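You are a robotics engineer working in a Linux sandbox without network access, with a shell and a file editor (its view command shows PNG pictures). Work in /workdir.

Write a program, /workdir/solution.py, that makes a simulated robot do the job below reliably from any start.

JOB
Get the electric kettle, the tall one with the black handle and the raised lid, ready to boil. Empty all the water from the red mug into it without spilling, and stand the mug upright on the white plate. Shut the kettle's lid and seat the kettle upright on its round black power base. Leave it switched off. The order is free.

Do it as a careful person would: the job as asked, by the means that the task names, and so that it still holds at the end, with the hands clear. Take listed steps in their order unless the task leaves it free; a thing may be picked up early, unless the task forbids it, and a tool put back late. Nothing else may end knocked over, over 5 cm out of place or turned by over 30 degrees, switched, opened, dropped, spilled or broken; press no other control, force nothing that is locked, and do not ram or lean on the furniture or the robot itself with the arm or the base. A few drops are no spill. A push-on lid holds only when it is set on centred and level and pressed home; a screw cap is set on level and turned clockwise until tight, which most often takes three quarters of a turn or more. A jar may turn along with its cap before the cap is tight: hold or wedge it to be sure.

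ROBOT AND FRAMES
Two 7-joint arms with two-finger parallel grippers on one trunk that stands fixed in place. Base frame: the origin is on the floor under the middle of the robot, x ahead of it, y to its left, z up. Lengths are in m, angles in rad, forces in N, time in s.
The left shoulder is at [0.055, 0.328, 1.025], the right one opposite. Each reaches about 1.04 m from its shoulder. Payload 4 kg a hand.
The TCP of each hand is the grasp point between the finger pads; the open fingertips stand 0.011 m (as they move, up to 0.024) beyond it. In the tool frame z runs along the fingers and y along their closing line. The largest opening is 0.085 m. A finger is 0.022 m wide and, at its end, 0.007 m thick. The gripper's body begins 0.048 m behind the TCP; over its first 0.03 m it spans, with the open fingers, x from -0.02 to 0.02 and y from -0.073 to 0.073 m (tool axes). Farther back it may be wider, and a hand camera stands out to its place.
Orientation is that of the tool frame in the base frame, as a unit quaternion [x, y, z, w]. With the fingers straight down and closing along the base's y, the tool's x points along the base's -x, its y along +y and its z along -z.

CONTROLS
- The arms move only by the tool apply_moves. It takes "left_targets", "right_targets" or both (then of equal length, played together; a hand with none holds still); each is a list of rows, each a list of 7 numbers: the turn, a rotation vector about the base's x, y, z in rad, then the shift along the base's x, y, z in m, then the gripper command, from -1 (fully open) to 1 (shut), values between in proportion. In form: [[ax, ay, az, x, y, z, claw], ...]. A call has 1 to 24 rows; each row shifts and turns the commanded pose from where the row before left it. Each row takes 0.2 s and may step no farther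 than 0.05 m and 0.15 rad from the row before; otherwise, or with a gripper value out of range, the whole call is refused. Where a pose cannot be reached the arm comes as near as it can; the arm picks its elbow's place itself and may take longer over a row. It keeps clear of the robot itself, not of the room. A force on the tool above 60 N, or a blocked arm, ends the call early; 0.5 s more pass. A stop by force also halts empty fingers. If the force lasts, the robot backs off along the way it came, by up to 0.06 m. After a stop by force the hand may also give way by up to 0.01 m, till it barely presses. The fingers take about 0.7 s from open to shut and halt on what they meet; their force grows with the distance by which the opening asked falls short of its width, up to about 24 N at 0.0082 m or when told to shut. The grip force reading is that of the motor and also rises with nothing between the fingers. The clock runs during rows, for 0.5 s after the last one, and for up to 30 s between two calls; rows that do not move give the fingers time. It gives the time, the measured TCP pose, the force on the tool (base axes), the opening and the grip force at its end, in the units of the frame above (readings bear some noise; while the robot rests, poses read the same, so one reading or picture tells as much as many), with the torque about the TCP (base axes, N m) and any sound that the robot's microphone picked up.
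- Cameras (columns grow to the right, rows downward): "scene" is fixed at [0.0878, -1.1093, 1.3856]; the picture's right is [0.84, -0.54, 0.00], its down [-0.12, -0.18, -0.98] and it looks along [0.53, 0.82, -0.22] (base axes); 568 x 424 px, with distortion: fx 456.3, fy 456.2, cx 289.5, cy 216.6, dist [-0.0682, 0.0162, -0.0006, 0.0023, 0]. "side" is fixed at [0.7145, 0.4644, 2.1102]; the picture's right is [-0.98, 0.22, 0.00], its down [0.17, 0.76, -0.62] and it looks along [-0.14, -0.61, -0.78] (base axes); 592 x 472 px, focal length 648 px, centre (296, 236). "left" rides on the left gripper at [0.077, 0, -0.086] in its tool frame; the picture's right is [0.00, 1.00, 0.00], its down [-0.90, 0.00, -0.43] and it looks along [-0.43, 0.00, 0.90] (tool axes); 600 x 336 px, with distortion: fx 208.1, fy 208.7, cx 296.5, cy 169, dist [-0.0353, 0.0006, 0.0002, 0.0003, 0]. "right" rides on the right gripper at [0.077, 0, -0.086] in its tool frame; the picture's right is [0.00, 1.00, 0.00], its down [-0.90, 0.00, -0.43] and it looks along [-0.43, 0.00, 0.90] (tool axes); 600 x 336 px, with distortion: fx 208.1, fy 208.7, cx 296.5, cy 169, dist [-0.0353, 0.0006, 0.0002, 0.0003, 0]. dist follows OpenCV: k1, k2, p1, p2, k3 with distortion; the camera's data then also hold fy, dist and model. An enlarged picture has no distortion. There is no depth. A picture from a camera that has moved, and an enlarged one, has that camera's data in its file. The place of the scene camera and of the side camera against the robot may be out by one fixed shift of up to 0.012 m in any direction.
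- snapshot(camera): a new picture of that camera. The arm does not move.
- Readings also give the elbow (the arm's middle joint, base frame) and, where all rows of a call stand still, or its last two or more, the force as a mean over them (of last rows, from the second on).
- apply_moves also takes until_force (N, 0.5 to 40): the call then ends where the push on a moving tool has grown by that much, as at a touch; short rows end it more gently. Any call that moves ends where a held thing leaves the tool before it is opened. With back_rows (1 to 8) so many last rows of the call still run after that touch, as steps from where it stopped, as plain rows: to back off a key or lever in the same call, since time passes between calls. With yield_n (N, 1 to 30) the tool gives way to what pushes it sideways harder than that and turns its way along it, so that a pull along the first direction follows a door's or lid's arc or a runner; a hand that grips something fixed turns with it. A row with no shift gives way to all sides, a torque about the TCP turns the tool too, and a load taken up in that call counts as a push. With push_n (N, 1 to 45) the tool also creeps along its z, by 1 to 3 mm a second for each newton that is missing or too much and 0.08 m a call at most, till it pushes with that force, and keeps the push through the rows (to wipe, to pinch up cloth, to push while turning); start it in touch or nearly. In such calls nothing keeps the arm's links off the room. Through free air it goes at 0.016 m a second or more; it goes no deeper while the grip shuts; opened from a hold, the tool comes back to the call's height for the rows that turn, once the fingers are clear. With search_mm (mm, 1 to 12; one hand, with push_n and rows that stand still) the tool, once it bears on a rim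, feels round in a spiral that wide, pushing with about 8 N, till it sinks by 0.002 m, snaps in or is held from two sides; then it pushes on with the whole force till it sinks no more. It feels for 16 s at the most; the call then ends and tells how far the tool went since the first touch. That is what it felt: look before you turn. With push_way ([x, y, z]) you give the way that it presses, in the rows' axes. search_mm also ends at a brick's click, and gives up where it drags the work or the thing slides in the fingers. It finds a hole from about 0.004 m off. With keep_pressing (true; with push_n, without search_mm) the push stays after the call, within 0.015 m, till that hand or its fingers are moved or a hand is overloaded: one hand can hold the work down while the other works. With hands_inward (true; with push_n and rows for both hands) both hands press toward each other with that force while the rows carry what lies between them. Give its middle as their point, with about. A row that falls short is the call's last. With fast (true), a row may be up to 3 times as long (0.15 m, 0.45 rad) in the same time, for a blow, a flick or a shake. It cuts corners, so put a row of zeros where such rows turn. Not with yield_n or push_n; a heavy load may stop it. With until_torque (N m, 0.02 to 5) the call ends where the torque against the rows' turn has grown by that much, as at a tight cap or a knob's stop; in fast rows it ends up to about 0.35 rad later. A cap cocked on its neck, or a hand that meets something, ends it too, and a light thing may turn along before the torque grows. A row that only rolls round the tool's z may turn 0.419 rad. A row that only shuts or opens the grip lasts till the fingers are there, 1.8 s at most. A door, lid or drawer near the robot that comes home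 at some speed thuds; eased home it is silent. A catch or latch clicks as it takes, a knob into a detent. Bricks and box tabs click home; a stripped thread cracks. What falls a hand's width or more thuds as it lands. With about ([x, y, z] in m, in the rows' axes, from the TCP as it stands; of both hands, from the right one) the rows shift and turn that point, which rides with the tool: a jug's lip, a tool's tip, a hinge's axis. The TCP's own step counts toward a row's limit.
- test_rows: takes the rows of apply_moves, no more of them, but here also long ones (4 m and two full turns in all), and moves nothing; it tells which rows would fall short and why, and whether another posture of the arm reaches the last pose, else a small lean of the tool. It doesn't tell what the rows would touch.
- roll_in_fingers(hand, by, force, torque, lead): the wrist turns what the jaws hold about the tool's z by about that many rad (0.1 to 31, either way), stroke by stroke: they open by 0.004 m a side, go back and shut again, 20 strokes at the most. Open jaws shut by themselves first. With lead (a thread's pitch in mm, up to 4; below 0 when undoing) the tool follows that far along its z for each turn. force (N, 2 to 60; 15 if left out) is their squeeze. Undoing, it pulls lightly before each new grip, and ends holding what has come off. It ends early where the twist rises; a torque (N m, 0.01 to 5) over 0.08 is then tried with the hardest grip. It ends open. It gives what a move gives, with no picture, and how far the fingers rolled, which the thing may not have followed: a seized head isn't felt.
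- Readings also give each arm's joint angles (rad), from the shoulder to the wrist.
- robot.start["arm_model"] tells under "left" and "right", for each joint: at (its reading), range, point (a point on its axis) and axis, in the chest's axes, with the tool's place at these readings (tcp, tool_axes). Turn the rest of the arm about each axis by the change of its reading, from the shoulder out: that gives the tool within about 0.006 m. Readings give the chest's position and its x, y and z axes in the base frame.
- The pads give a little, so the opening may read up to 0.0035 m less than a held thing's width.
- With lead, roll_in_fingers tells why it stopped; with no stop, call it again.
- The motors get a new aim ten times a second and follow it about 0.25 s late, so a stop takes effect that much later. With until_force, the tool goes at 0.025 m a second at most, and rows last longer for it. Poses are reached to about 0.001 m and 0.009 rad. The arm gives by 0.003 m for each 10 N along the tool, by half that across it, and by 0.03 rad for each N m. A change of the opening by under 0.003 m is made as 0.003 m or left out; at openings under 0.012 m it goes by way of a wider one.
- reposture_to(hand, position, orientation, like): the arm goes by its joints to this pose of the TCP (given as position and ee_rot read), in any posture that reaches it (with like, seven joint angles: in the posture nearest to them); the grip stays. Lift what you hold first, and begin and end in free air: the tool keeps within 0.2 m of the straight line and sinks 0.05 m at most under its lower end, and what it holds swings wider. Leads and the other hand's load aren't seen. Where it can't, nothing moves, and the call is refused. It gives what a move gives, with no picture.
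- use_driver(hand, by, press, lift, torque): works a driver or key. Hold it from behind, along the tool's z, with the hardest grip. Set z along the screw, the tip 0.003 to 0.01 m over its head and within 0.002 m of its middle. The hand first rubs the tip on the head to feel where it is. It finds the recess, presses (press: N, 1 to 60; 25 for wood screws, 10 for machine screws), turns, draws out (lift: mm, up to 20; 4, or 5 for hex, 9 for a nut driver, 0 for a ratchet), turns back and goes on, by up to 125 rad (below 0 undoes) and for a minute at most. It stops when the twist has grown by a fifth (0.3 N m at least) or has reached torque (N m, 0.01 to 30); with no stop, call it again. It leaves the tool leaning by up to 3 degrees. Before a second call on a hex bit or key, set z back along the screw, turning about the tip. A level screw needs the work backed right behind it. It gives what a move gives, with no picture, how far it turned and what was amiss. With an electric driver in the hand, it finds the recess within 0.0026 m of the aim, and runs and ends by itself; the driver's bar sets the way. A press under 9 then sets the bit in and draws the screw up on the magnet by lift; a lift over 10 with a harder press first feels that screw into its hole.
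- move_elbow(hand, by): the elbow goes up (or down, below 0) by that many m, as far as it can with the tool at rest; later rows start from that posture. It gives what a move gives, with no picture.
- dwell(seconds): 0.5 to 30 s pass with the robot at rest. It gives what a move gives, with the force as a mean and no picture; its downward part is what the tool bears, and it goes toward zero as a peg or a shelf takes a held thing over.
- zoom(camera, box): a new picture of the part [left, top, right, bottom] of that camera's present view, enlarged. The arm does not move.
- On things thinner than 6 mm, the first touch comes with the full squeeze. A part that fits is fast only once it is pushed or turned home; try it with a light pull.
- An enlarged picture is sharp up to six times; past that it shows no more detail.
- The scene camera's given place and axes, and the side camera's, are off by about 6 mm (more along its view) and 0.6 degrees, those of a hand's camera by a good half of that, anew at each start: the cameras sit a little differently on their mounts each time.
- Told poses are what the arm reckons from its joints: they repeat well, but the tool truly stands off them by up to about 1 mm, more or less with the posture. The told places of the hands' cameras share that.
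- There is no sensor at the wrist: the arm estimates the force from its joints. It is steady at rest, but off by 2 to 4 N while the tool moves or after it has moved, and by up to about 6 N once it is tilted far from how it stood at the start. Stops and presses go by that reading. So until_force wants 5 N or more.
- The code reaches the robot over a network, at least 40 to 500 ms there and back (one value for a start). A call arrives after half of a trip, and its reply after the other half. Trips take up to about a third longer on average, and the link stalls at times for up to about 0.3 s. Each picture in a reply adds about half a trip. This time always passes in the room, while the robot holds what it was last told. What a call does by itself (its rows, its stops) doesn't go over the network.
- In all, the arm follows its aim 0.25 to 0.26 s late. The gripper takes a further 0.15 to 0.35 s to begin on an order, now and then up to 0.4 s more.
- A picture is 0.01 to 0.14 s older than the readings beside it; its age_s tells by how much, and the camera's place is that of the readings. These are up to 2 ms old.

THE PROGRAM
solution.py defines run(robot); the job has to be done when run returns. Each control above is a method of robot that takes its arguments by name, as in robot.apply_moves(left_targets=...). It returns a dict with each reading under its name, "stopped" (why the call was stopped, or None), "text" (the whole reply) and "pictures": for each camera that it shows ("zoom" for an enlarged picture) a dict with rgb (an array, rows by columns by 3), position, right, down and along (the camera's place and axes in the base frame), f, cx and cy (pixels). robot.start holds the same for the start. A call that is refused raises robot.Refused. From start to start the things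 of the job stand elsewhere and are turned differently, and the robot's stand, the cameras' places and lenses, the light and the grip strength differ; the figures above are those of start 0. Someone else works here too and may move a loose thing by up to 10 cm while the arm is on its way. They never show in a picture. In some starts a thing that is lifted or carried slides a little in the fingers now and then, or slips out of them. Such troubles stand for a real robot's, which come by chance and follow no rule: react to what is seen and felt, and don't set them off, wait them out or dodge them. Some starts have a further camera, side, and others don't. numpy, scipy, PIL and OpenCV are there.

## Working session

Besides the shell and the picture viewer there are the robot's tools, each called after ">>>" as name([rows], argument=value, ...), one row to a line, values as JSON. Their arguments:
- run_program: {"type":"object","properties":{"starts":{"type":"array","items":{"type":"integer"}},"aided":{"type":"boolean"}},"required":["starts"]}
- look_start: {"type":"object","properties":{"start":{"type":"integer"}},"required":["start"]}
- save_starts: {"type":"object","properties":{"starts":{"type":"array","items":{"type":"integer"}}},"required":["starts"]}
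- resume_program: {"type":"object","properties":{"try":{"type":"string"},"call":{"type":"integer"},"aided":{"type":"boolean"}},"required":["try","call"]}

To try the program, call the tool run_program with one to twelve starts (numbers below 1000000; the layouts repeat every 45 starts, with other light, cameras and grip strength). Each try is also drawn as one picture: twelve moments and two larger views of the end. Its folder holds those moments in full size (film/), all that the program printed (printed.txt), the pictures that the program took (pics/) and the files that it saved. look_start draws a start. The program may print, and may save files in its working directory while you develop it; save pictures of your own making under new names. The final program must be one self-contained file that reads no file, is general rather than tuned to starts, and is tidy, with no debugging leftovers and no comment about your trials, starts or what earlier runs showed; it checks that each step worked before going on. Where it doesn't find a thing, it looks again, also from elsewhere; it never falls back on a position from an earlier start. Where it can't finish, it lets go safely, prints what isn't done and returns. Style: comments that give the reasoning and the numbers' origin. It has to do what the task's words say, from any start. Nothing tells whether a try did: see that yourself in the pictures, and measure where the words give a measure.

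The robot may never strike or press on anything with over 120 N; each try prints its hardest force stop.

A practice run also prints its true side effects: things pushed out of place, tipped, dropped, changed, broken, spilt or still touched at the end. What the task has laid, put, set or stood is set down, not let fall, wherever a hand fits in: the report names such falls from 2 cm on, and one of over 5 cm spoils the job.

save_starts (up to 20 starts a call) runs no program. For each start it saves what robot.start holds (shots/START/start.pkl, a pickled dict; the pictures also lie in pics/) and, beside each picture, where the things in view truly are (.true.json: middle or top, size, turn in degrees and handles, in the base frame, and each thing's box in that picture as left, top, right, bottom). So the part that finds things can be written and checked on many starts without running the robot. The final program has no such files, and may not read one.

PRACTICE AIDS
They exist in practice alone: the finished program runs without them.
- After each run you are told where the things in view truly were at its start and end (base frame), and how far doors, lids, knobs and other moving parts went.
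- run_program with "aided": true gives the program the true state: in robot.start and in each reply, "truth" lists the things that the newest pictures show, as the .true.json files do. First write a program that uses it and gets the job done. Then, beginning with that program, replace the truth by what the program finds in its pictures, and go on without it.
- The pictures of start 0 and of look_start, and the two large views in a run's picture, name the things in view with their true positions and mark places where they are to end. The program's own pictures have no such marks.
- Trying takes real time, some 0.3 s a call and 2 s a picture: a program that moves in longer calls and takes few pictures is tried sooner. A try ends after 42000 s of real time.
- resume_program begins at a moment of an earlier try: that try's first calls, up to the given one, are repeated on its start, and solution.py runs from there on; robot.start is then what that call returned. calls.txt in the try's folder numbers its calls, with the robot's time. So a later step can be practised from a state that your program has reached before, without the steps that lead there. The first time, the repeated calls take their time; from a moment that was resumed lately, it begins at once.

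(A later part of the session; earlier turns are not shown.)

```bash
cd /workdir && cat src/d_plan.py
```

```text
# ---------------------------------------------------------------- planning

# A stretch of each of n candidate moves: the tool's poses (n x m), the opening, the thing held with its
# n poses in the tool frame, the things that may come nearer than usual and how near, the weight borne.
Leg = namedtuple("Leg", "path gap load near weight", defaults=(None, {}, 0))
Plan = namedtuple("Plan", "cost arm paths angles gap")
# Ways to hold a thing: its n poses in the tool frame with their costs, and the openings before and on it.
Grasps = namedtuple("Grasps", "thing holds costs gap width")

ROOM, EASE = 0.012, 0.04  # the least clearance allowed, and the one past which more is worth nothing
TOUCH = -1.0  # the clearance allowed to a thing that is meant to be touched
BACK = 0.08  # from this far back the hand goes in for a grasp
HIGH = 1.33  # the raised lid ends at 1.24, and a change of posture may sink the tool by 0.05
POUR = 112 * DEG  # the mug runs dry at about 100 degrees

# Places high over the front of the worktop from which a hand sees it: TCP, azimuth, pitch.
# The first one is where the hand waits and watches while the other one works.
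LOOKOUTS = {side: [aimed(place, azimuth * DEG, pitch * DEG) for place, azimuth, pitch in rows] for side, rows in {
    "right": [([0.45, -0.58, 1.36], 30, 30), ([0.45, -0.33, 1.35], 0, 50), ([0.50, -0.06, 1.35], 10, 50),
              ([0.58, -0.30, 1.35], -30, 45), ([0.45, -0.62, 1.35], -5, 45)],
    "left": [([0.52, 0.36, 1.36], -62, 20), ([0.40, 0.24, 1.38], -40, 35), ([0.60, 0.30, 1.33], -75, 18)]}.items()}


def pitch_of(tool):
    return np.arcsin(np.clip(-tool[..., 2, 2], -1, 1))


def raised(arm, tool):
    """The tool taken up above all things; made less steep, and drawn in, as the arm needs to get there."""
    outward = heading(bearing(origin(tool) - arm.chain.shoulder))
    steep = np.maximum(pitch_of(tool) - 55 * DEG, 0)
    tool = turned(tool, origin(tool), steep[..., None] * np.cross(outward, UP))
    lift = np.maximum(HIGH - origin(tool)[..., 2], 0)[..., None] * UP
    wrist = origin(backed(tool, WRIST)) + lift - arm.chain.shoulder
    span = np.sqrt(np.maximum(0.66 ** 2 - wrist[..., 2] ** 2, 0.3 ** 2))
    excess = np.maximum(norm(wrist[..., :2]) - span, 0)
    return shifted(tool, lift - excess[..., None] * heading(bearing(wrist)))


def approach(arm, grasps, back):
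    """Down from above, then in along the fingers."""
    grasp = grasps.thing.pose @ inverse(grasps.holds)
    ready = backed(grasp, back)
    return [Leg(route([raised(arm, ready), ready], [4]), grasps.gap),
            Leg(line(ready, grasp, 8), grasps.gap, None, {grasps.thing: -0.001})]


def retreat(arm, grasp, gap, thing):
    ready = backed(grasp, BACK)
    return [Leg(route([grasp, ready, raised(arm, ready)], [4, 4])[:, 1:], gap, None, {thing: TOUCH})]


def spread(legs, index):
    """Legs repeated so that each candidate can go on in several ways."""
    return [leg._replace(path=leg.path[index], load=leg.load and (leg.load[0], leg.load[1][index])) for leg in legs]


class Planner:
    """Makes candidates for each step and ranks those that the arm can follow without touching."""

    def __init__(self, arms, things):
        self.arms, self.things = arms, things
        self.mug, self.kettle, self.plate, self.base = things
        self.whim = 0.0  # how far chance may upset the ranking, so that a plan that has failed is not made again
        self.wary = False  # whether the grip has proved weak, so that the best pitch for a grasp counts for more
        self.random = np.random.default_rng(0)
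        self.waiting = {}  # for each arm, the spheres that cover the other one at its first lookout
        for arm, other in zip(arms, arms[::-1]):
            tool = LOOKOUTS[other.side][0]
            hull = np.vstack([placed_spheres(hand_hull(OPEN), tool),
                              spheres(other.chain.links(other.chain.easiest(tool)), LINK)])
            self.waiting[arm] = np.vstack([hull[hull[:, 3] > 0.02], spheres(origin(backed(tool, 0.035)), 0.07)])

    def stray(self, centres, radii):
        """How deep spheres dip into unknown space.

        Only the room between the robot and the things is known to be free. Beyond it stand walls
        and appliances, taken to be up to 0.35 m tall.
        """
        edge = [thing.place + circle(thing.RADIUS + thing.AROUND, 0, 16) for thing in self.things]
        outline = ConvexHull(np.vstack(edge + [[[0, 0.7, 0], [0, -0.7, 0]]])[:, :2]).equations
        outside = (centres[..., :2] @ outline[:, :2].T + outline[:, 2]).max(-1)
        return np.maximum(np.minimum(outside, COUNTER + 0.35 - centres[..., 2]) + radii, 0)

    def snug(self, hull):
        """Clearances for a move out of a tight spot: what is near the spheres already may stay as near."""
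        rooms = {thing: (thing.distance(hull[:, :3]) - hull[:, 3]).min() - 0.003 for thing in self.things}
        return {thing: room for thing, room in rooms.items() if room < ROOM}

    def judge(self, arm, centres, radii, near):
        """The cost of spheres along each of n paths: infinite if they come too near to anything."""
        spare = np.full(centres.shape[:-1], np.inf)
        radii, tight = np.broadcast_to(radii, spare.shape), np.zeros(spare.shape, bool)
        for thing in self.things:
            if near.get(thing) != TOUCH:
                close = norm(centres - thing.middle) < thing.REACH + EASE + radii
                room = thing.distance(centres[close]) - radii[close]
                tight[close] |= room < near.get(thing, ROOM)
                if thing not in near:
                    spare[close] = np.minimum(spare[close], room)
        big, other = radii > 0.03, self.waiting[arm]
        tight[big] |= (cdist(centres[big], other[:, :3]) - other[:, 3]).min(1) - radii[big] < 0.04
        cost = 25 * np.maximum(EASE - spare.min((1, 2)), 0) + 25 * self.stray(centres, radii).max((1, 2))
        return np.where(tight.any((1, 2)), np.inf, cost)

    def weigh(self, arm, legs, cost):
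        """Adds to the costs what the hand and its load meet along the legs."""
        cost = cost.copy()
        for leg in legs:
            wrist = origin(backed(leg.path, WRIST))
            span = norm(wrist - arm.chain.shoulder)
            # The arm folds to 0.24 m and stretches to 0.735 m; the trunk stands behind x = 0.1.
            cost[((span < 0.24) | (span > 0.725) | (wrist[..., 0] < 0.12)).any(1)] = np.inf
        worst = np.zeros(len(cost))
        for leg in legs:
            hand, near = hand_hull(leg.gap), {**leg.near, **({leg.load[0]: TOUCH} if leg.load else {})}
            alive = np.flatnonzero(np.isfinite(cost + worst))
            for part in np.array_split(alive, len(alive) // 200 + 1) if len(alive) else []:
                centres = apply(leg.path[part], hand[:, :3])
                added = self.judge(arm, centres, hand[:, 3], near)
                added[(centres[..., 2] - hand[:, 3]).min((1, 2)) < COUNTER + 0.002] = np.inf
                if leg.load:
                    hull, frames = leg.load[0].hull(), leg.path[part] @ leg.load[1][part, None]
                    added = np.maximum(added, self.judge(arm, apply(frames, hull[:, :3]), hull[:, 3], near))
                worst[part] = np.maximum(worst[part], added)
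        return cost + worst

    def openings(self, arm, tools, swings):
        """Postures in which to begin at n poses: for each, the pose's number, its angles and its cost.

        A straight move from the present posture is the cheapest; others take a move by the joints.
        """
        postures, slack = arm.chain.follow(np.tile(arm.angles, (len(tools), 1)), line(arm.pose, tools, 12))
        direct = np.flatnonzero(slack > 0.1)
        index, swing, bend = choices(np.arange(len(tools)), np.array(swings) * DEG, [1, -1])
        return (np.r_[direct, index], np.vstack([postures[direct, -1], arm.chain.postures(tools[index], swing, bend)]),
                np.r_[0 * direct, 0.3 + 0.2 * np.abs(swing)])

    def burden(self, arm, legs, postures):
        """The cost of the arm's postures along the legs: what its links meet, and what its joints must do."""
        links = arm.chain.links(postures)
        cost = self.judge(arm, links, LINK, {leg.load[0]: TOUCH for leg in legs if leg.load})
        # An elbow that hangs out to the side sweeps over what stands beside the robot.
        cost += np.interp(links[..., 4, 2].min(1), [1.05, 1.13, 1.3], [30, 1, 0])
        # The mast is 0.027 m in radius and the elbow's housing stands out by 0.08 m; the robot dodges it only a little.
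        cost += np.interp(to_polyline(links, MAST).min((1, 2)), [0.03, 0.1, 0.14], [20, 2, 0])
        # Where the wrist is nearly straight its joints race, and the robot may take another way than this one.
        cost += 3 * np.maximum(np.abs(np.diff(postures, axis=1)).max((1, 2)) - 0.55, 0)
        strain = np.zeros(len(cost))
        for leg, angles in zip(legs, np.split(postures, np.cumsum([leg.path.shape[1] for leg in legs]), 1)):
            if leg.weight:
                centres = origin(leg.path @ leg.load[1][:, None])
                strain = np.maximum(strain, arm.chain.strain(angles, leg.weight, centres).max(1))
        return cost + np.interp(strain, [0.9, 0.97, 1, 1.08], [0, 0.7, 2.5, 20], right=np.inf)

    def rank(self, arm, legs, cost, from_here=False):
        """The best plans among candidates, best first; from_here keeps the arm's present posture."""
        cost = self.weigh(arm, legs, cost + self.whim * self.random.random(len(cost)))
        order = np.argsort(cost)[:np.isfinite(cost).sum()]
        # With the elbow swung aside, the joints' bearings take part of a heavy load off their motors.
        swings = [0, 30, -30, 55, -55] if any(leg.weight > 10 for leg in legs) else [0, 30, -30]
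        found, size = [], 200 if from_here else 40
        for picked in [order[first:first + size] for first in range(0, len(order), size)][:8]:
            if len(found) >= 6 and cost[picked[0]] > found[0].cost - 0.3:
                break
            paths = np.concatenate([leg.path[picked] for leg in legs], 1)
            if from_here:
                index, added = np.arange(len(picked)), np.zeros(len(picked))
                seeds = np.tile(arm.angles, (len(picked), 1))
            else:
                index, seeds, added = self.openings(arm, paths[:, 0], swings)
            postures, slack = arm.chain.follow(seeds, paths[index])
            good = slack > (0 if from_here else 0.1)
            if good.any():
                picked, postures = picked[index[good]], postures[good]
                totals = cost[picked] + added[good] + 3 * np.maximum(0.5 - slack[good], 0)
                totals += self.burden(arm, spread(legs, picked), postures)
                found += [Plan(total, arm, [leg.path[i] for leg in legs], angles[0], legs[0].gap)
                          for total, i, angles in zip(totals, picked, postures) if np.isfinite(total)]
                found.sort(key=lambda plan: plan.cost)
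        return found

    def fetch(self, arm, grasps, uses, lifting):
        """Plans that take a thing and go on with one of the moves that uses(arm, tool, hold) offers."""
        cramped = np.isinf(self.weigh(arm, approach(arm, grasps, BACK), grasps.costs))
        legs = approach(arm, grasps, BACK + 0.05 * cramped)  # farther back, the hand comes down clear of the raised lid
        keep = np.flatnonzero(np.isfinite(self.weigh(arm, legs, grasps.costs)))
        if not len(keep):
            return []
        holds = grasps.thing.settled(grasps.holds) if lifting else grasps.holds
        index, more, added = uses(arm, legs[-1].path[keep, -1], holds[keep])
        return self.rank(arm, spread(legs, keep[index]) + more, grasps.costs[keep[index]] + added)

    def go_on(self, arm, uses):
        """The same for a thing that is held already."""
        _, (first, *legs), cost = uses(arm, arm.pose[None], arm.hold[None])
        snug = self.snug(placed_spheres(hand_hull(arm.gap), arm.pose))
        near = {**first.near, **{thing: min(room, first.near.get(thing, ROOM)) for thing, room in snug.items()}}
        return self.rank(arm, [first._replace(near=near), *legs], cost, from_here=True)

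    def exits(self, arm):
        """Ways for an empty hand out from between the things and up.

        A finger in a handle's loop leaves it most freely on a flat way; so flat ways come first.
        """
        slope, length = choices(np.array([0, 0.5, 1]) * pitch_of(arm.pose), [0, 0.05, BACK, 0.11, 0.15, 0.2])
        way = np.sin(slope)[:, None] * UP - np.cos(slope)[:, None] * heading(bearing(arm.pose[:3, 2]))
        clear = shifted(arm.pose, length[:, None] * way)
        near = self.snug(placed_spheres(hand_hull(arm.gap), arm.pose))
        legs = [Leg(line(arm.pose, clear, 8), arm.gap, None, near), Leg(line(clear, raised(arm, clear), 8), arm.gap)]
        cost = np.abs(slope - 0.5 * pitch_of(arm.pose)) + 5 * np.abs(length - BACK)
        return self.rank(arm, legs, cost, from_here=True)

    # Both vessels are taken by the upright part of the handle, from the side, with one finger
    # through the loop. The jaws then close in the plane in which the weight tries to tip them and
    # hold by their shape, and the hand stays far from the water. It comes in a little from the
    # outside, which keeps its knuckle off the wall.

    def by_handle(self, thing, grip):
        side, skew, pitch = choices([-1, 1], np.array(grip.skews) * DEG, np.array(grip.pitches) * DEG)
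        roll = standing([0, 0, 0], side * grip.roll * DEG)
        tool = backed(aimed(grip.place, side * skew, pitch), grip.short) @ roll
        costs = (8 if self.wary else 2) * np.abs(pitch - pitch[0]) + 20 * np.abs(skew - skew[0])
        return Grasps(thing, inverse(tool), costs, grip.gap, grip.width)

    def by_body(self):
        """Across the mug's top from any side but those where a finger would meet the handle."""
        azimuth, pitch = choices(np.r_[-50:51:10, 130:231:10] * DEG, np.array([40, 55, 70, 89]) * DEG)
        tool = backed(aimed([0, 0, Mug.HEIGHT - 0.02], azimuth, pitch), 0.002)
        costs = np.abs(np.sin(azimuth)) + 0.5 * np.abs(pitch - 55 * DEG)
        return Grasps(self.mug, inverse(tool), costs, OPEN, 2 * Mug.RADIUS)

    def swivels(self, grasps, yaw):
        """Turning a thing where it stands, as near to a yaw as one grasp allows; None if it is there."""
        thing = grasps.thing
        wanted = wrap(yaw - yaw_of(thing.pose))
        turns = wanted + np.arange(-360, 361, 10) * DEG
        turns = turns[(np.abs(wrap(turns - wanted)) < abs(wanted) - 15 * DEG) & (np.abs(turns) < 200 * DEG)]
        costs = 3 * np.abs(wrap(turns - wanted)) + 0.2 * np.abs(turns)
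        near = self.snug(placed_spheres(thing.hull(), thing.pose))

        def uses(arm, tool, hold):
            index, pick = choices(np.arange(len(tool)), np.arange(len(turns)))
            turning = standing([0, 0, 0], np.outer(turns[pick], np.linspace(0, 1, 11)[1:]))
            path = thing.pose @ turning @ inverse(hold[index])[:, None]
            legs = [Leg(path, grasps.width, (thing, hold[index]), near)]
            return index, legs + retreat(arm, path[:, -1], grasps.gap, thing), costs[pick]
        return uses if len(turns) else None

    # A carry has three legs, after each of which there is a look, and a fourth that does the work.

    def pours(self, arm, tool, hold):
        """The mug goes up, to the kettle, and through the tilt, over the lip opposite its handle."""
        step = 15 if len(tool) > 1 else 5  # with a single hold there is time for a finer choice
        index, yaw, side, extra, detour = choices(
            np.arange(len(tool)), np.arange(-180, 180, step) * DEG, np.array([0, -20, 20, -40, 40]) * DEG,
            [0, 0.015, 0.035], [0.05, 0.13])
        tool, hold = tool[index], hold[index]
        mug = tool @ hold
        way = -heading(yaw + side)
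        tilts = np.linspace(0, POUR, 9)
        # At first the water clings to the mug's wall and runs back along it, so the lip begins beyond
        # the middle of the mouth; later the water flies on, and the lip draws back. It stays as low
        # as the mug's wall allows over the kettle's rim.
        ahead = np.interp(tilts, [60 * DEG, 90 * DEG], [0.01, -0.012])
        wall = np.minimum(Mug.HEIGHT * np.cos(tilts), (ahead + 0.057) / np.tan(tilts + 1e-6))
        height = 0.014 + np.maximum(wall, 0.006)
        mouth = apply(self.kettle.pose, Kettle.HEIGHT * UP[None]) + extra[:, None] * UP
        lip = mouth[:, None] + ahead[:, None] * way[:, None] + height[:, None] * UP
        from_lip = standing(-Mug.RADIUS * way - Mug.HEIGHT * UP, yaw)
        tilting = pose(lip, np.cross(UP, way)[:, None] * tilts[:, None]) @ from_lip[:, None]
        beside = shifted(tilting[:, 0], -detour[:, None] * way)
        level = self.mug.carried(mug)
        lifted = self.mug.at_height(level, origin(beside)[:, 2])
        grip, load, width = inverse(hold)[:, None], (self.mug, hold), Mug.GRIP.width
        near = {self.kettle: 0.005, **self.snug(placed_spheres(self.mug.hull(), self.mug.pose))}
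        last_look = np.concatenate([line(beside, tilting[:, 0], 2), tilting[:, 1:3]], 1)
        legs = [Leg(route([mug, level, lifted], [1, 4]) @ grip, width, load, near),
                Leg(line(lifted, beside, 7) @ grip, width, load),
                Leg(last_look @ grip, width, load, {self.kettle: 0.009}),
                Leg(tilting[:, 3:] @ grip, width, load, {self.kettle: 0.009})]
        return index, legs, 40 * extra + 0.2 * np.abs(wrap(yaw - yaw_of(mug))) + 1.2 * np.abs(side) + detour

    def deliveries(self, thing, dish):
        """A vessel goes onto its dish, low over the worktop where there is room, and the hand away.

        The last look may be taken a little short of a far dish. If the shoulder then yields at full reach,
        the dish takes the last few newtons off it.
        """
        def uses(arm, tool, hold):
            reach = (dish.place - arm.chain.shoulder) * [1, 1, 0]
            heights = [0.04, 0.135, 0.34] if thing is self.mug else [0.04, 0.135]  # over a dish, the mug, the lid
            index, yaw, bow, height, short = choices(
                np.arange(len(tool)), np.arange(-180, 180, 10) * DEG, [0, 0.06, 0.12, -0.1], heights,
                [0, 0.03] if norm(reach) > 0.8 else [0])
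            tool, hold = tool[index], hold[index]
            now = tool @ hold
            hanging = thing.carried(now)
            landed = thing.landing(hanging, dish.seat() @ standing([0, 0, 0], yaw))
            hover = shifted(landed, 0.03 * UP - short[:, None] * unit(reach))
            level = np.maximum.reduce([COUNTER + height, thing.bottom(now), thing.bottom(hover)])
            lifted, over = thing.at_height(hanging, level), thing.at_height(hover, level)
            aside = np.cross(UP, unit(origin(over) - origin(lifted)))
            middle = shifted(line(lifted, over, 2)[:, 0], bow[:, None] * aside)
            grip, load, width, weight = inverse(hold)[:, None], (thing, hold), thing.GRIP.width, thing.WEIGHT
            near = {**self.snug(placed_spheres(thing.hull(), thing.pose)), dish: TOUCH}
            legs = [Leg(route([now, hanging, lifted], [1, 2]) @ grip, width, load, near, weight),
                    Leg(line(lifted, middle, 6) @ grip, width, load, near, weight),
                    Leg(route([middle, over, hover], [6, 3])[:, 1:] @ grip, width, load, {dish: TOUCH}, weight),
                    Leg(line(hover, landed, 1) @ grip, width, load, {self.plate: TOUCH, self.base: TOUCH})]
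            cost = 2 * np.abs(bow) + 20 * (height - 0.04) + 0.15 * np.abs(wrap(yaw - yaw_of(now)))
            if thing is self.mug:  # a handle that points at a near power base would stand in the kettle's way
                to_base = self.base.place - dish.place
                cost += np.interp(norm(to_base), [0.16, 0.22], [5, 0.3]) * np.maximum(np.cos(yaw - bearing(to_base)), 0)
            else:  # a handle at 130 degrees to the line of reach keeps the arm's own weight farthest in
                awry = np.abs(np.abs(wrap(yaw - bearing(reach))) - 130 * DEG)
                cost += max(norm(reach) - 0.72, 0) * (12 * awry + 100 * (0.03 - short))
            return index, legs + retreat(arm, landed @ grip[:, 0], thing.GRIP.gap, thing), cost
        return uses

    def shoves(self, arm):
        """Shut fingers push the base off the plate. They pass just over the rim, so the push ends as the base drops."""
        plate, base = self.plate, self.base
        way = unit((base.place - plate.place) * [1, 1, 0])
        skew, pitch = choices(np.arange(-45, 46, 15) * DEG, np.array([45, 55, 65]) * DEG)
        rim = plate.place + (Plate.RADIUS - 0.003) * way + (Plate.HEIGHT + 0.01) * UP
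        past = backed(aimed(rim, bearing(way) + skew, pitch), fingertip(0))
        ready, near = shifted(past, -0.065 * way), {plate: 0.002, base: TOUCH}
        legs = [Leg(route([raised(arm, ready), ready], [4]), 0, None, {plate: 0.002}),
                Leg(line(ready, past, 4), 0, None, near), *retreat(arm, past, 0, base)]
        return self.rank(arm, legs, np.abs(skew) + np.abs(pitch - 55 * DEG))

    # The lid falls shut once it is pushed a little way, and latches when its knob is pressed.

    def nudges(self, arm):
        kettle = self.kettle
        azimuth, pitch, aside = choices(np.arange(-120, 121, 15) * DEG, np.array([25, 40, 55]) * DEG, [0, -0.03, 0.03])
        way = -kettle.pose[:3, 0]
        edge = apply(kettle.pose @ kettle.lid_frame(), np.outer(aside, [0, 1, 0]) - [0.02, 0, 0])
        touch = backed(aimed(edge, azimuth, pitch), fingertip(0) - 0.005)
        ready, past = shifted(touch, -0.065 * way), shifted(touch, 0.03 * way)
        legs = [Leg(route([raised(arm, ready), ready], [4]), 0), Leg(line(ready, past, 4), 0, None, {kettle: TOUCH}),
                Leg(line(past, raised(arm, past), 2), 0, None, {kettle: TOUCH})]
        cost = 0.5 * (1 - np.cos(azimuth - bearing(way))) + np.abs(pitch - 40 * DEG) + 40 * np.abs(aside)
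        return self.rank(arm, legs, cost)

    def presses(self, arm):
        kettle = self.kettle
        azimuth, pitch = choices(np.arange(-120, 121, 15) * DEG, np.array([35, 45, 55, 65]) * DEG)
        knob = apply(kettle.pose @ kettle.lid_frame(), Kettle.KNOB[None])[0]
        touch = backed(aimed(knob + 0.007 * UP, azimuth, pitch), fingertip(0) - 0.003)
        ready = shifted(touch, 0.035 * UP)
        legs = [Leg(route([raised(arm, ready), ready], [2]), 0), Leg(line(ready, touch, 2), 0, None, {kettle: TOUCH}),
                Leg(line(touch, raised(arm, ready), 2), 0, None, {kettle: TOUCH})]
        return self.rank(arm, legs, np.abs(pitch - 60 * DEG))
```

```bash
cd /workdir && cat src/f_fit.py src/g_eyes.py
```

```text
# ---------------------------------------------------------------- fitting shapes to pictures

DEPTHS = np.cumsum(np.linspace(0.003, 0.014, 32))  # where a ray is probed, out to 0.27 m
SLOTS = np.arange(-24, 25)  # the places at which a picture is read across an edge


def visible_edges(thing, things, eye, blockers):
    """A thing's edges that show from a place: points, the way across them in the picture, cues."""
    rows = placed(thing.edges(apply(inverse(thing.pose), eye[None])[0]), thing.pose)
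    rows = rows[unblocked(rows[:, :3], eye, blockers)]
    points, rays = rows[:, :3], unit(eye - rows[:, :3])
    across = np.cross(rows[:, 3:6], rays)
    end_on = norm(across) < 0.3
    across = unit(across) * np.sign(np.einsum("ij,ij->i", across, rows[:, 6:9]))[:, None]
    probes = rays[:, None] * np.minimum(DEPTHS, norm(eye - points)[:, None])[..., None]
    sunk = np.minimum(thing.distance(points), 0) - 0.0012  # the solid is a little fuller than the thing
    shown = ~end_on & (thing.distance(points[:, None] + probes).min(1) > sunk)
    outline = shown & (rows[:, 10] > 0)
    beside = (points + 0.003 * across)[outline, None] + rays[outline, None] * np.r_[DEPTHS[:18], -DEPTHS[:18]][:, None]
    shown[outline] = thing.distance(beside).min(1) > 0
    for other in things:
        if other is not thing and other.pose is not None:
            nearest = np.einsum("ij,ij->i", other.middle - points, rays)[:, None]
            near = shown & (norm(points + nearest * rays - other.middle) < other.REACH)
            depths = np.clip(nearest + np.linspace(-1, 1, 48) * other.REACH, 0.01, norm(eye - points)[:, None])
            shown[near] = other.distance(points[near, None] + rays[near, None] * depths[near, :, None]).min(1) > 0.001
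    return points[shown], across[shown], rows[shown, 9].astype(int)


class Scan:
    """How strongly a picture shows an edge at each distance across each expected edge of a thing."""

    def __init__(self, view, thing, things, reach):
        self.view, self.thing = view, thing
        eye = origin(view.pose)
        points, across, cues = visible_edges(thing, things, eye, view.blockers)
        inside = view.contains(view.project(points), 4)
        self.points, self.across, self.cues = points[inside], across[inside], cues[inside]
        self.pixel = norm(view.project(self.points + 0.001 * self.across) - view.project(self.points)) ** -1 * 0.001
        self.step = np.maximum(0.6 * self.pixel, reach / 20)
        self.strength = np.zeros((len(self.points), len(SLOTS) - 2))
        if len(self.points):
            ladder = self.points[:, None] + (self.across * self.step[:, None])[:, None] * SLOTS[:, None]
            # Three readings side by side average out the worktop's speckle.
            along = 0.0015 * unit(np.cross(self.across, eye - self.points))[:, None]
            colours = sum(view.colours(ladder + side * along) for side in (-1, 0, 1)) / 3
            change = colours[:, 2:] - colours[:, :-2]
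            change /= 25 + cv2.blur(colours.mean(2), (17, 1))[:, 1:-1, None]
            signed = np.einsum("nsc,nc->ns", change, CUES[self.cues])
            self.strength = np.where((self.cues == ANY)[:, None], norm(change) / 2, np.maximum(signed, 0))

    def slopes(self, pivot):
        """How far each edge moves across itself with a shift, and a turn about the pivot."""
        return np.hstack([self.across, np.cross(self.points - pivot, self.across)])

    def peaks(self, reach):
        """For each edge the likeliest offset, and how clearly (0 to 1) an edge shows there."""
        left, middle, right = self.strength[:, :-2], self.strength[:, 1:-1], self.strength[:, 2:]
        offsets = SLOTS[2:-2] * self.step[:, None]
        clear = np.where((middle >= left) & (middle > right), middle ** 2 / (middle ** 2 + 0.1 ** 2), 0)
        merit = np.sqrt(middle) * clear * np.exp(-0.5 * (offsets / (reach + self.pixel[:, None])) ** 2)
        best = np.arange(len(merit)), merit.argmax(1)
        vertex = (right - left)[best] / (4 * middle - 2 * left - 2 * right + 1e-9)[best]
        return offsets[best] + np.clip(vertex, -0.5, 0.5) * self.step, clear[best]


def twisted(frame, pivot, twist):
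    return shifted(turned(frame, pivot, twist[3:]), twist[:3])


def search(sightings, things, pivot, spread, tries=1000):
    """The twist, within about the given spreads, that lays most edges on seen ones, and its score."""
    reach = min(2 * (spread[:3].max() + 0.07 * spread[3:].max()), 0.035)
    scans = [Scan(view, thing, things, reach) for view, thing in sightings]
    if sum(len(scan.points) for scan in scans) < 10:
        return np.zeros(6), 0
    slopes = np.vstack([scan.slopes(pivot) / scan.step[:, None] for scan in scans]).astype(np.float32)
    strength = np.vstack([scan.strength for scan in scans])
    votes = strength ** 2 / (strength ** 2 + 0.15 ** 2)
    votes = np.pad(votes - votes.mean(1, keepdims=True), ((0, 0), (1, 1)))
    random, best = np.random.default_rng(0), np.zeros((1, 6))
    for size, blur in ((1, 2.0), (0.4, 1.4), (0.2, 1.0), (0.1, 0.7)):
        table = cv2.GaussianBlur(votes, (13, 1), blur)
        twists = best[random.integers(len(best), size=tries)] + size * spread * random.standard_normal((tries, 6))
        twists[:len(best)] = best
        slots = np.clip(twists.astype(np.float32) @ slopes.T + 0.5 - SLOTS[0], 0, len(SLOTS) - 1).astype(int)
        scores = table[np.arange(len(table)), slots].mean(1) - 0.002 * norm(twists / spread) ** 2
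        best = twists[np.argsort(-scores)[:12]]
    return best[0], scores.max() * len(table)


def refine(sightings, things, priors, cameras=(), reaches=(0.004, 0.002, 0.001, 0.001)):
    """Moves things, and the given cameras, till the edges match in all sightings (view, thing).

    priors holds for each thing to be moved where it is expected, a pivot, and the spreads of a
    twist about it. Returns the share of the expected edges that the pictures show, and their number.
    """
    slots = {item: slice(6 * i, 6 * i + 6) for i, item in enumerate([*priors, *cameras])}
    spreads = np.concatenate([prior.spread for prior in priors.values()] + [camera.spread for camera in cameras])
    for reach in reaches:
        state = np.concatenate([prior.twist_to(thing.pose) for thing, prior in priors.items()]
                               + [camera.error for camera in cameras])
        scans = [Scan(view, thing, things, 2 * reach) for view, thing in sightings]
        slopes = [np.zeros((len(scan.points), len(spreads))) for scan in scans]
        for scan, table in zip(scans, slopes):
            if scan.thing in slots:
                table[:, slots[scan.thing]] = scan.slopes(priors[scan.thing].pivot)
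            if scan.view.camera in slots:
                frame = scan.view.pose
                table[:, slots[scan.view.camera]] = -scan.slopes(origin(frame)) @ np.kron(np.eye(2), frame[:3, :3])
        slopes, pixel = np.vstack(slopes), np.concatenate([scan.pixel for scan in scans])
        offsets, clear = np.hstack([scan.peaks(reach) for scan in scans])
        # Neighbouring edges share their errors, so each counts as if it were four times as rough.
        noise, step = 0.0003 + 0.5 * pixel, np.zeros(len(spreads))
        for tolerance in (reach, reach / 2, reach / 2):
            trust = clear / (1 + ((offsets - slopes @ step) / (tolerance + pixel)) ** 2) ** 2
            weighted = slopes.T * trust / (4 * noise) ** 2
            information = weighted @ slopes + np.diag(spreads ** -2.0)
            step = np.linalg.solve(information, weighted @ offsets - state / spreads ** 2)
        for thing, prior in priors.items():
            thing.pose = twisted(thing.pose, prior.pivot, step[slots[thing]])
        for camera in cameras:
            camera.error = camera.error + step[slots[camera]]
    near = np.abs(offsets - slopes @ step) < 0.001 + pixel
    return (clear * near).sum() / max(len(near), 1), len(near)


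class Prior(namedtuple("Prior", "pose pivot spread")):
    def twist_to(self, frame):
        moved = apply(frame @ inverse(self.pose), self.pivot[None])[0]
        return np.r_[moved - self.pivot, turn_between(self.pose, frame)]


# ---------------------------------------------------------------- finding the things

# The part of the worktop that is searched: all that the right hand can reach.
CELL = 0.003
GRID = np.insert(np.stack(np.mgrid[0.25:1.149:CELL, -1.05:0.449:CELL], -1), 2, COUNTER, -1)


def mark_votes(view, height, rings, colour):
    """For each place on the worktop, how well a thing's round top shows there, and how much of it could."""
    points = GRID + height * UP
    coarse = points[2::5, 2::5]
    free = unblocked(coarse.reshape(-1, 3), origin(view.pose), view.blockers).reshape(coarse.shape[:2])
    seen = view.contains(view.project(points)) & np.kron(free, np.ones((5, 5), bool))
    colours = view.colours(points)
    grey = colours.mean(2)
    cells = int(1.4 * rings[0][0] / CELL)
    x, y = np.mgrid[-cells:cells + 1, -cells:cells + 1] * CELL
    radii, votes = np.hypot(x, y) + 1e-9, 0
    for radius, cue in rings:
        slopes = np.gradient(cv2.GaussianBlur(colours @ CUES[cue], (3, 3), 0.5)) / (12 + cv2.blur(grey, (7, 7)) / 2)
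        slopes *= seen / (np.hypot(*slopes) + 0.1)
        band = np.exp(-0.5 * ((radii - radius) / 0.002) ** 2)
        band /= band.sum()
        votes = votes + sum(cv2.filter2D(slope, -1, band * way / radii) for slope, way in zip(slopes, (x, y)))
    # Light and dark count against the picture's own middle grey. The mug's red lies round its white inside.
    light = grey / np.median(view.rgb.mean(2)) - 1
    tint = {RED: 8 * (colours[..., 0] / (3 * grey + 10) - 0.47), WHITE: light, DARK: -2 * light}[colour]
    patch, gain = (radii < 1.4 * rings[0][0], 6) if colour == RED else (radii < 0.9 * rings[0][0], 1)
    fill = np.minimum(gain * cv2.filter2D(np.clip(tint, 0, 1) * seen, -1, patch / patch.sum()), 1)
    return cv2.dilate(votes * (0.15 + fill), np.ones((3, 3))), cv2.filter2D(seen.astype(float), -1, band)


def likely_places(votes):
    """The three places that the summed votes of some views favour, the likeliest first."""
    score, places = votes[0] / (1 + votes[1]), []
    for _ in range(3):
        places.append(GRID[np.unravel_index(score.argmax(), score.shape)])
        score[norm(GRID - places[-1]) < 0.04] = -1
    return places


def spreads(across, up=1e-4, tilt=1e-4, yaw=1e-4):
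    return np.array([across, across, up, tilt, tilt, yaw])


class Eyes:
    """Keeps the things' poses up to date."""

    SURE = 0.42  # a true fit finds over half of its edges, a false one under a third

    def __init__(self, robot, arms, things):
        self.arms, self.things = arms, things
        self.mug, self.kettle, self.plate, self.base = things
        self.cameras = [Camera(robot, name, arms) for name in robot.start["pictures"]]
        self.hands = {camera.arm: camera for camera in self.cameras if camera.arm}
        self.fingers = [(camera.first, Fingers(arm)) for arm, camera in self.hands.items()]
        refine(self.fingers, [], {}, list(self.hands.values()), (0.005, 0.003, 0.0015, 0.001))
        self.votes, self.sightings = {}, {}

    def trusted(self):
        return [camera for camera in self.cameras if camera.trusted]

    def close_ups(self, thing, cameras, margin):
        """Enlarged pictures of a thing from those cameras that see enough of it."""
        sightings = []
        for camera in cameras:
            points = visible_edges(thing, self.things, origin(camera.pose), camera.blockers())[0]
            points = points[camera.first.contains(camera.first.project(points, camera.pose))]
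            if len(points) >= 25:
                sightings.append((camera.close_up(points, margin), thing))
        return sightings

    def prior(self, thing):
        """How freely a standing thing may lie: the base may rest on its cord, a vessel on that or on a dish."""
        yaw = 1e-4 if thing.HANDLE is None else 0.2
        propped = thing is self.base or thing.lifted or thing is not self.plate and any(
            thing.overlaps(dish) for dish in (self.plate, self.base))
        if propped:
            return Prior(thing.pose, thing.place, spreads(0.01, 0.005, 0.07, yaw))
        place = thing.place * [1, 1, 0] + COUNTER * UP
        return Prior(standing(place, yaw_of(thing.pose)), place, spreads(0.01, 0.0005, 0.003, yaw))

    def shift(self, thing, sightings, pivot, spread, tries=1000):
        twist, score = search(sightings, self.things, pivot, spread, tries)
        thing.pose = twisted(thing.pose, pivot, twist)
        return score

    def spin(self, thing, sightings):
        """Tries the handle at every side; the present side is kept unless another is clearly better."""
        before, tried = thing.pose, []
        for turn in np.arange(18) * 20 * DEG:
            thing.pose = before @ standing([0, 0, 0], turn)
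            score = self.shift(thing, sightings, thing.place, spreads(0.003, yaw=0.12), 100)
            tried.append((score + 8 * (turn == 0), thing.pose))
        thing.pose = max(tried, key=lambda pair: pair[0])[1]

    def settle(self, thing, sightings, spin=False):
        """Fits a standing thing that is within about 0.03 m of its pose; gives the share of its edges that show."""
        for _ in range(3):
            prior = self.prior(thing)
            thing.pose = prior.pose
            self.shift(thing, sightings, prior.pivot, np.minimum(prior.spread, spreads(0.008, 1, 1, 0.08)))
            if norm(thing.place - prior.pivot) < 0.006:
                break
        if spin and thing.HANDLE is not None:
            self.spin(thing, sightings)
        share, count = refine(sightings, self.things, {thing: self.prior(thing)})
        return share if count > 40 else 0

    def revisit(self, dish, sightings):
        """The same for a dish. A vessel may hide most of it, and a fit to the rest drifts easily;
        so it keeps its pose unless another one is clearly better.
        """
        before, fixed = dish.pose, Prior(dish.pose, dish.place, spreads(1e-4))
        kept = refine(sightings, self.things, {dish: fixed}, reaches=(0.001,))[0] + 0.08
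        under_kettle = self.kettle.pose @ pose(-Base.FLOOR * UP)
        if dish is self.base and norm(origin(under_kettle) - dish.place) < 0.018:
            dish.pose = under_kettle  # the kettle's weight may have rocked it
        moved = self.settle(dish, sightings)
        if moved < kept:
            dish.pose = before
        return max(kept, moved)

    def follow(self, arm, sightings):
        """Fits a held thing, which may have slid, or sagged about the grip; says whether it is there."""
        thing, grip, best = arm.load, origin(arm.pose), (0, None)
        expected = arm.pose @ arm.hold
        for sag, swivel in np.array([[0, 0], [12, 0], [24, 0], [-12, 0], [6, 22], [6, -22]]) * DEG:
            thing.pose = turned(expected, grip, expected[:3, :3] @ [0, -sag, swivel])
            for spread in (spreads(0.004, 0.006, 0.08, 0.1), spreads(0.002, 0.002, 0.04, 0.04)):
                self.shift(thing, sightings, grip, spread)
            prior = Prior(expected, grip, spreads(0.004, 0.008, 0.15, 0.15))
            share, _ = refine(sightings, self.things, {thing: prior})
            best = max(best, (share, thing.pose), key=lambda pair: pair[0])
            if share > self.SURE + 0.15:
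                break
        thing.pose = best[1] if best[0] > self.SURE else expected
        arm.hold = inverse(arm.pose) @ thing.pose
        return best[0] > self.SURE

    def recapture(self, arm):
        """Fits a kettle that has swung round its bar to somewhere beyond the fingertips."""
        kettle, grip, tried = self.kettle, origin(arm.pose), []
        sightings = [(camera.close_up(grip[None], 0.25), kettle) for camera in self.trusted() if camera.arm is not arm]
        for height, skew, pitch in product([0.165, 0.19], range(120, 241, 20), range(-45, 16, 15)):
            kettle.pose = arm.pose @ inverse(aimed([0.113, 0, height], skew * DEG, pitch * DEG))
            tried.append((self.shift(kettle, sightings, grip, spreads(0.005, 0.006, 0.08, 0.08), 150), kettle.pose))
        arm.hold = inverse(arm.pose) @ max(tried, key=lambda pair: pair[0])[1]
        self.follow(arm, sightings)

    def look(self, thing, spin=False):
        """Updates a thing's pose from where the cameras are; says whether the thing was seen."""
        sightings = self.close_ups(thing, self.trusted(), 0.035)
        for arm in self.arms:
            if arm.load is thing:
                return bool(sightings) and self.follow(arm, sightings)
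        before = thing.pose
        if sightings:
            share = self.revisit(thing, sightings) if thing.HANDLE is None else self.settle(thing, sightings, spin)
            if share > self.SURE:
                return True
        self.hunt([thing])
        self.glance(self.trusted())
        if self.identify(thing):
            return True
        thing.pose = before
        return False

    def clear_spot(self, sightings):
        """Where on the plate's flat floor the mug stands clear of anything dark, such as a cord."""
        x, y = np.mgrid[-24:25, -24:25] * CELL
        floor = np.stack([x, y, 0 * x], -1)
        shades = [view.colours(self.plate.place + floor + (Plate.FLOOR + 0.003) * UP).mean(2) for view, _ in sightings]
        dark = floor[np.median([shade / np.percentile(shade, 80) for shade in shades], 0) < 0.4]
        spots = floor[norm(floor) < 0.03]
        room = cdist(spots, dark).min(1, initial=Mug.FOOT + 0.006)
        return spots[np.argmax(room - 0.1 * norm(spots))]

    def lid_raised(self):
        """Looks whether the lid is up. Over half of its outline shows then; by chance, a third may."""
        kettle, shown = self.kettle, []
        kettle.lid = Kettle.RAISED
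        for view, _ in self.close_ups(kettle, self.trusted(), 0.035):
            offsets, clear = Scan(view, RaisedLid(kettle), [self.mug], 0.004).peaks(0.002)
            shown.extend(clear * (np.abs(offsets) < 0.003))
        if sum(shown) <= 0.46 * len(shown):
            kettle.lid = 0
        return kettle.lid > 0

    # A hunt gathers votes over several views, and close-ups of the favourite places.

    def hunt(self, things):
        self.votes = {thing: 0 for thing in things}
        self.sightings = {thing: [] for thing in things}

    def glance(self, cameras):
        for view in [camera.wide() for camera in cameras]:
            for thing in self.votes:
                self.votes[thing] = self.votes[thing] + np.array(mark_votes(view, *thing.MARK))
        for thing, votes in self.votes.items():
            thing.pose = standing(likely_places(votes)[0])
        for thing in self.votes:
            self.sightings[thing] += self.close_ups(thing, cameras, 0.06)

    def identify(self, thing):
        """Whether one of the favourite places holds the thing."""
        for rank, place in enumerate(likely_places(self.votes[thing])):
            thing.pose = standing(place)
            sightings = self.close_ups(thing, self.trusted(), 0.06) if rank else self.sightings[thing]
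            if sightings:
                self.shift(thing, sightings, place, spreads(0.012))
                if self.settle(thing, sightings, spin=True) > self.SURE:
                    if thing is self.plate:
                        thing.spot = self.clear_spot(sightings)
                    return True
        return False

    def calibrate(self):
        """Moves cameras and things till all views agree; then takes in the room's cameras too."""
        for thing, sightings in self.sightings.items():
            self.shift(thing, sightings, thing.place, spreads(0.012))
            if thing is self.kettle:
                self.spin(thing, sightings)
        sightings = sum(self.sightings.values(), self.fingers)
        refine(sightings, self.things, {thing: self.prior(thing) for thing in self.things},
               list(self.hands.values()), (0.006, 0.004, 0.002, 0.001, 0.001))
        for camera in self.cameras:
            if not camera.arm:
                self.enlist(camera)

    def enlist(self, camera):
        """Finds a room camera's error from the things, whose poses the hands' cameras have given."""
        sightings = [pair for thing in self.things for pair in self.close_ups(thing, [camera], 0.06)]
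        if len(sightings) < 3:
            return
        pivot = np.mean([thing.place for thing in self.things], 0)
        twist, _ = search(sightings, self.things, pivot, np.array([0.013] * 3 + [0.008] * 3), 2000)
        seen_from = inverse(camera.mount) @ inverse(twisted(np.eye(4), pivot, twist)) @ camera.pose
        camera.error = np.r_[origin(seen_from), turn_between(np.eye(4), seen_from)]
        camera.trusted = refine(sightings, self.things, {}, [camera])[0] > self.SURE
        for view, thing in sightings if camera.trusted else []:
            self.sightings[thing].append((view, thing))
```

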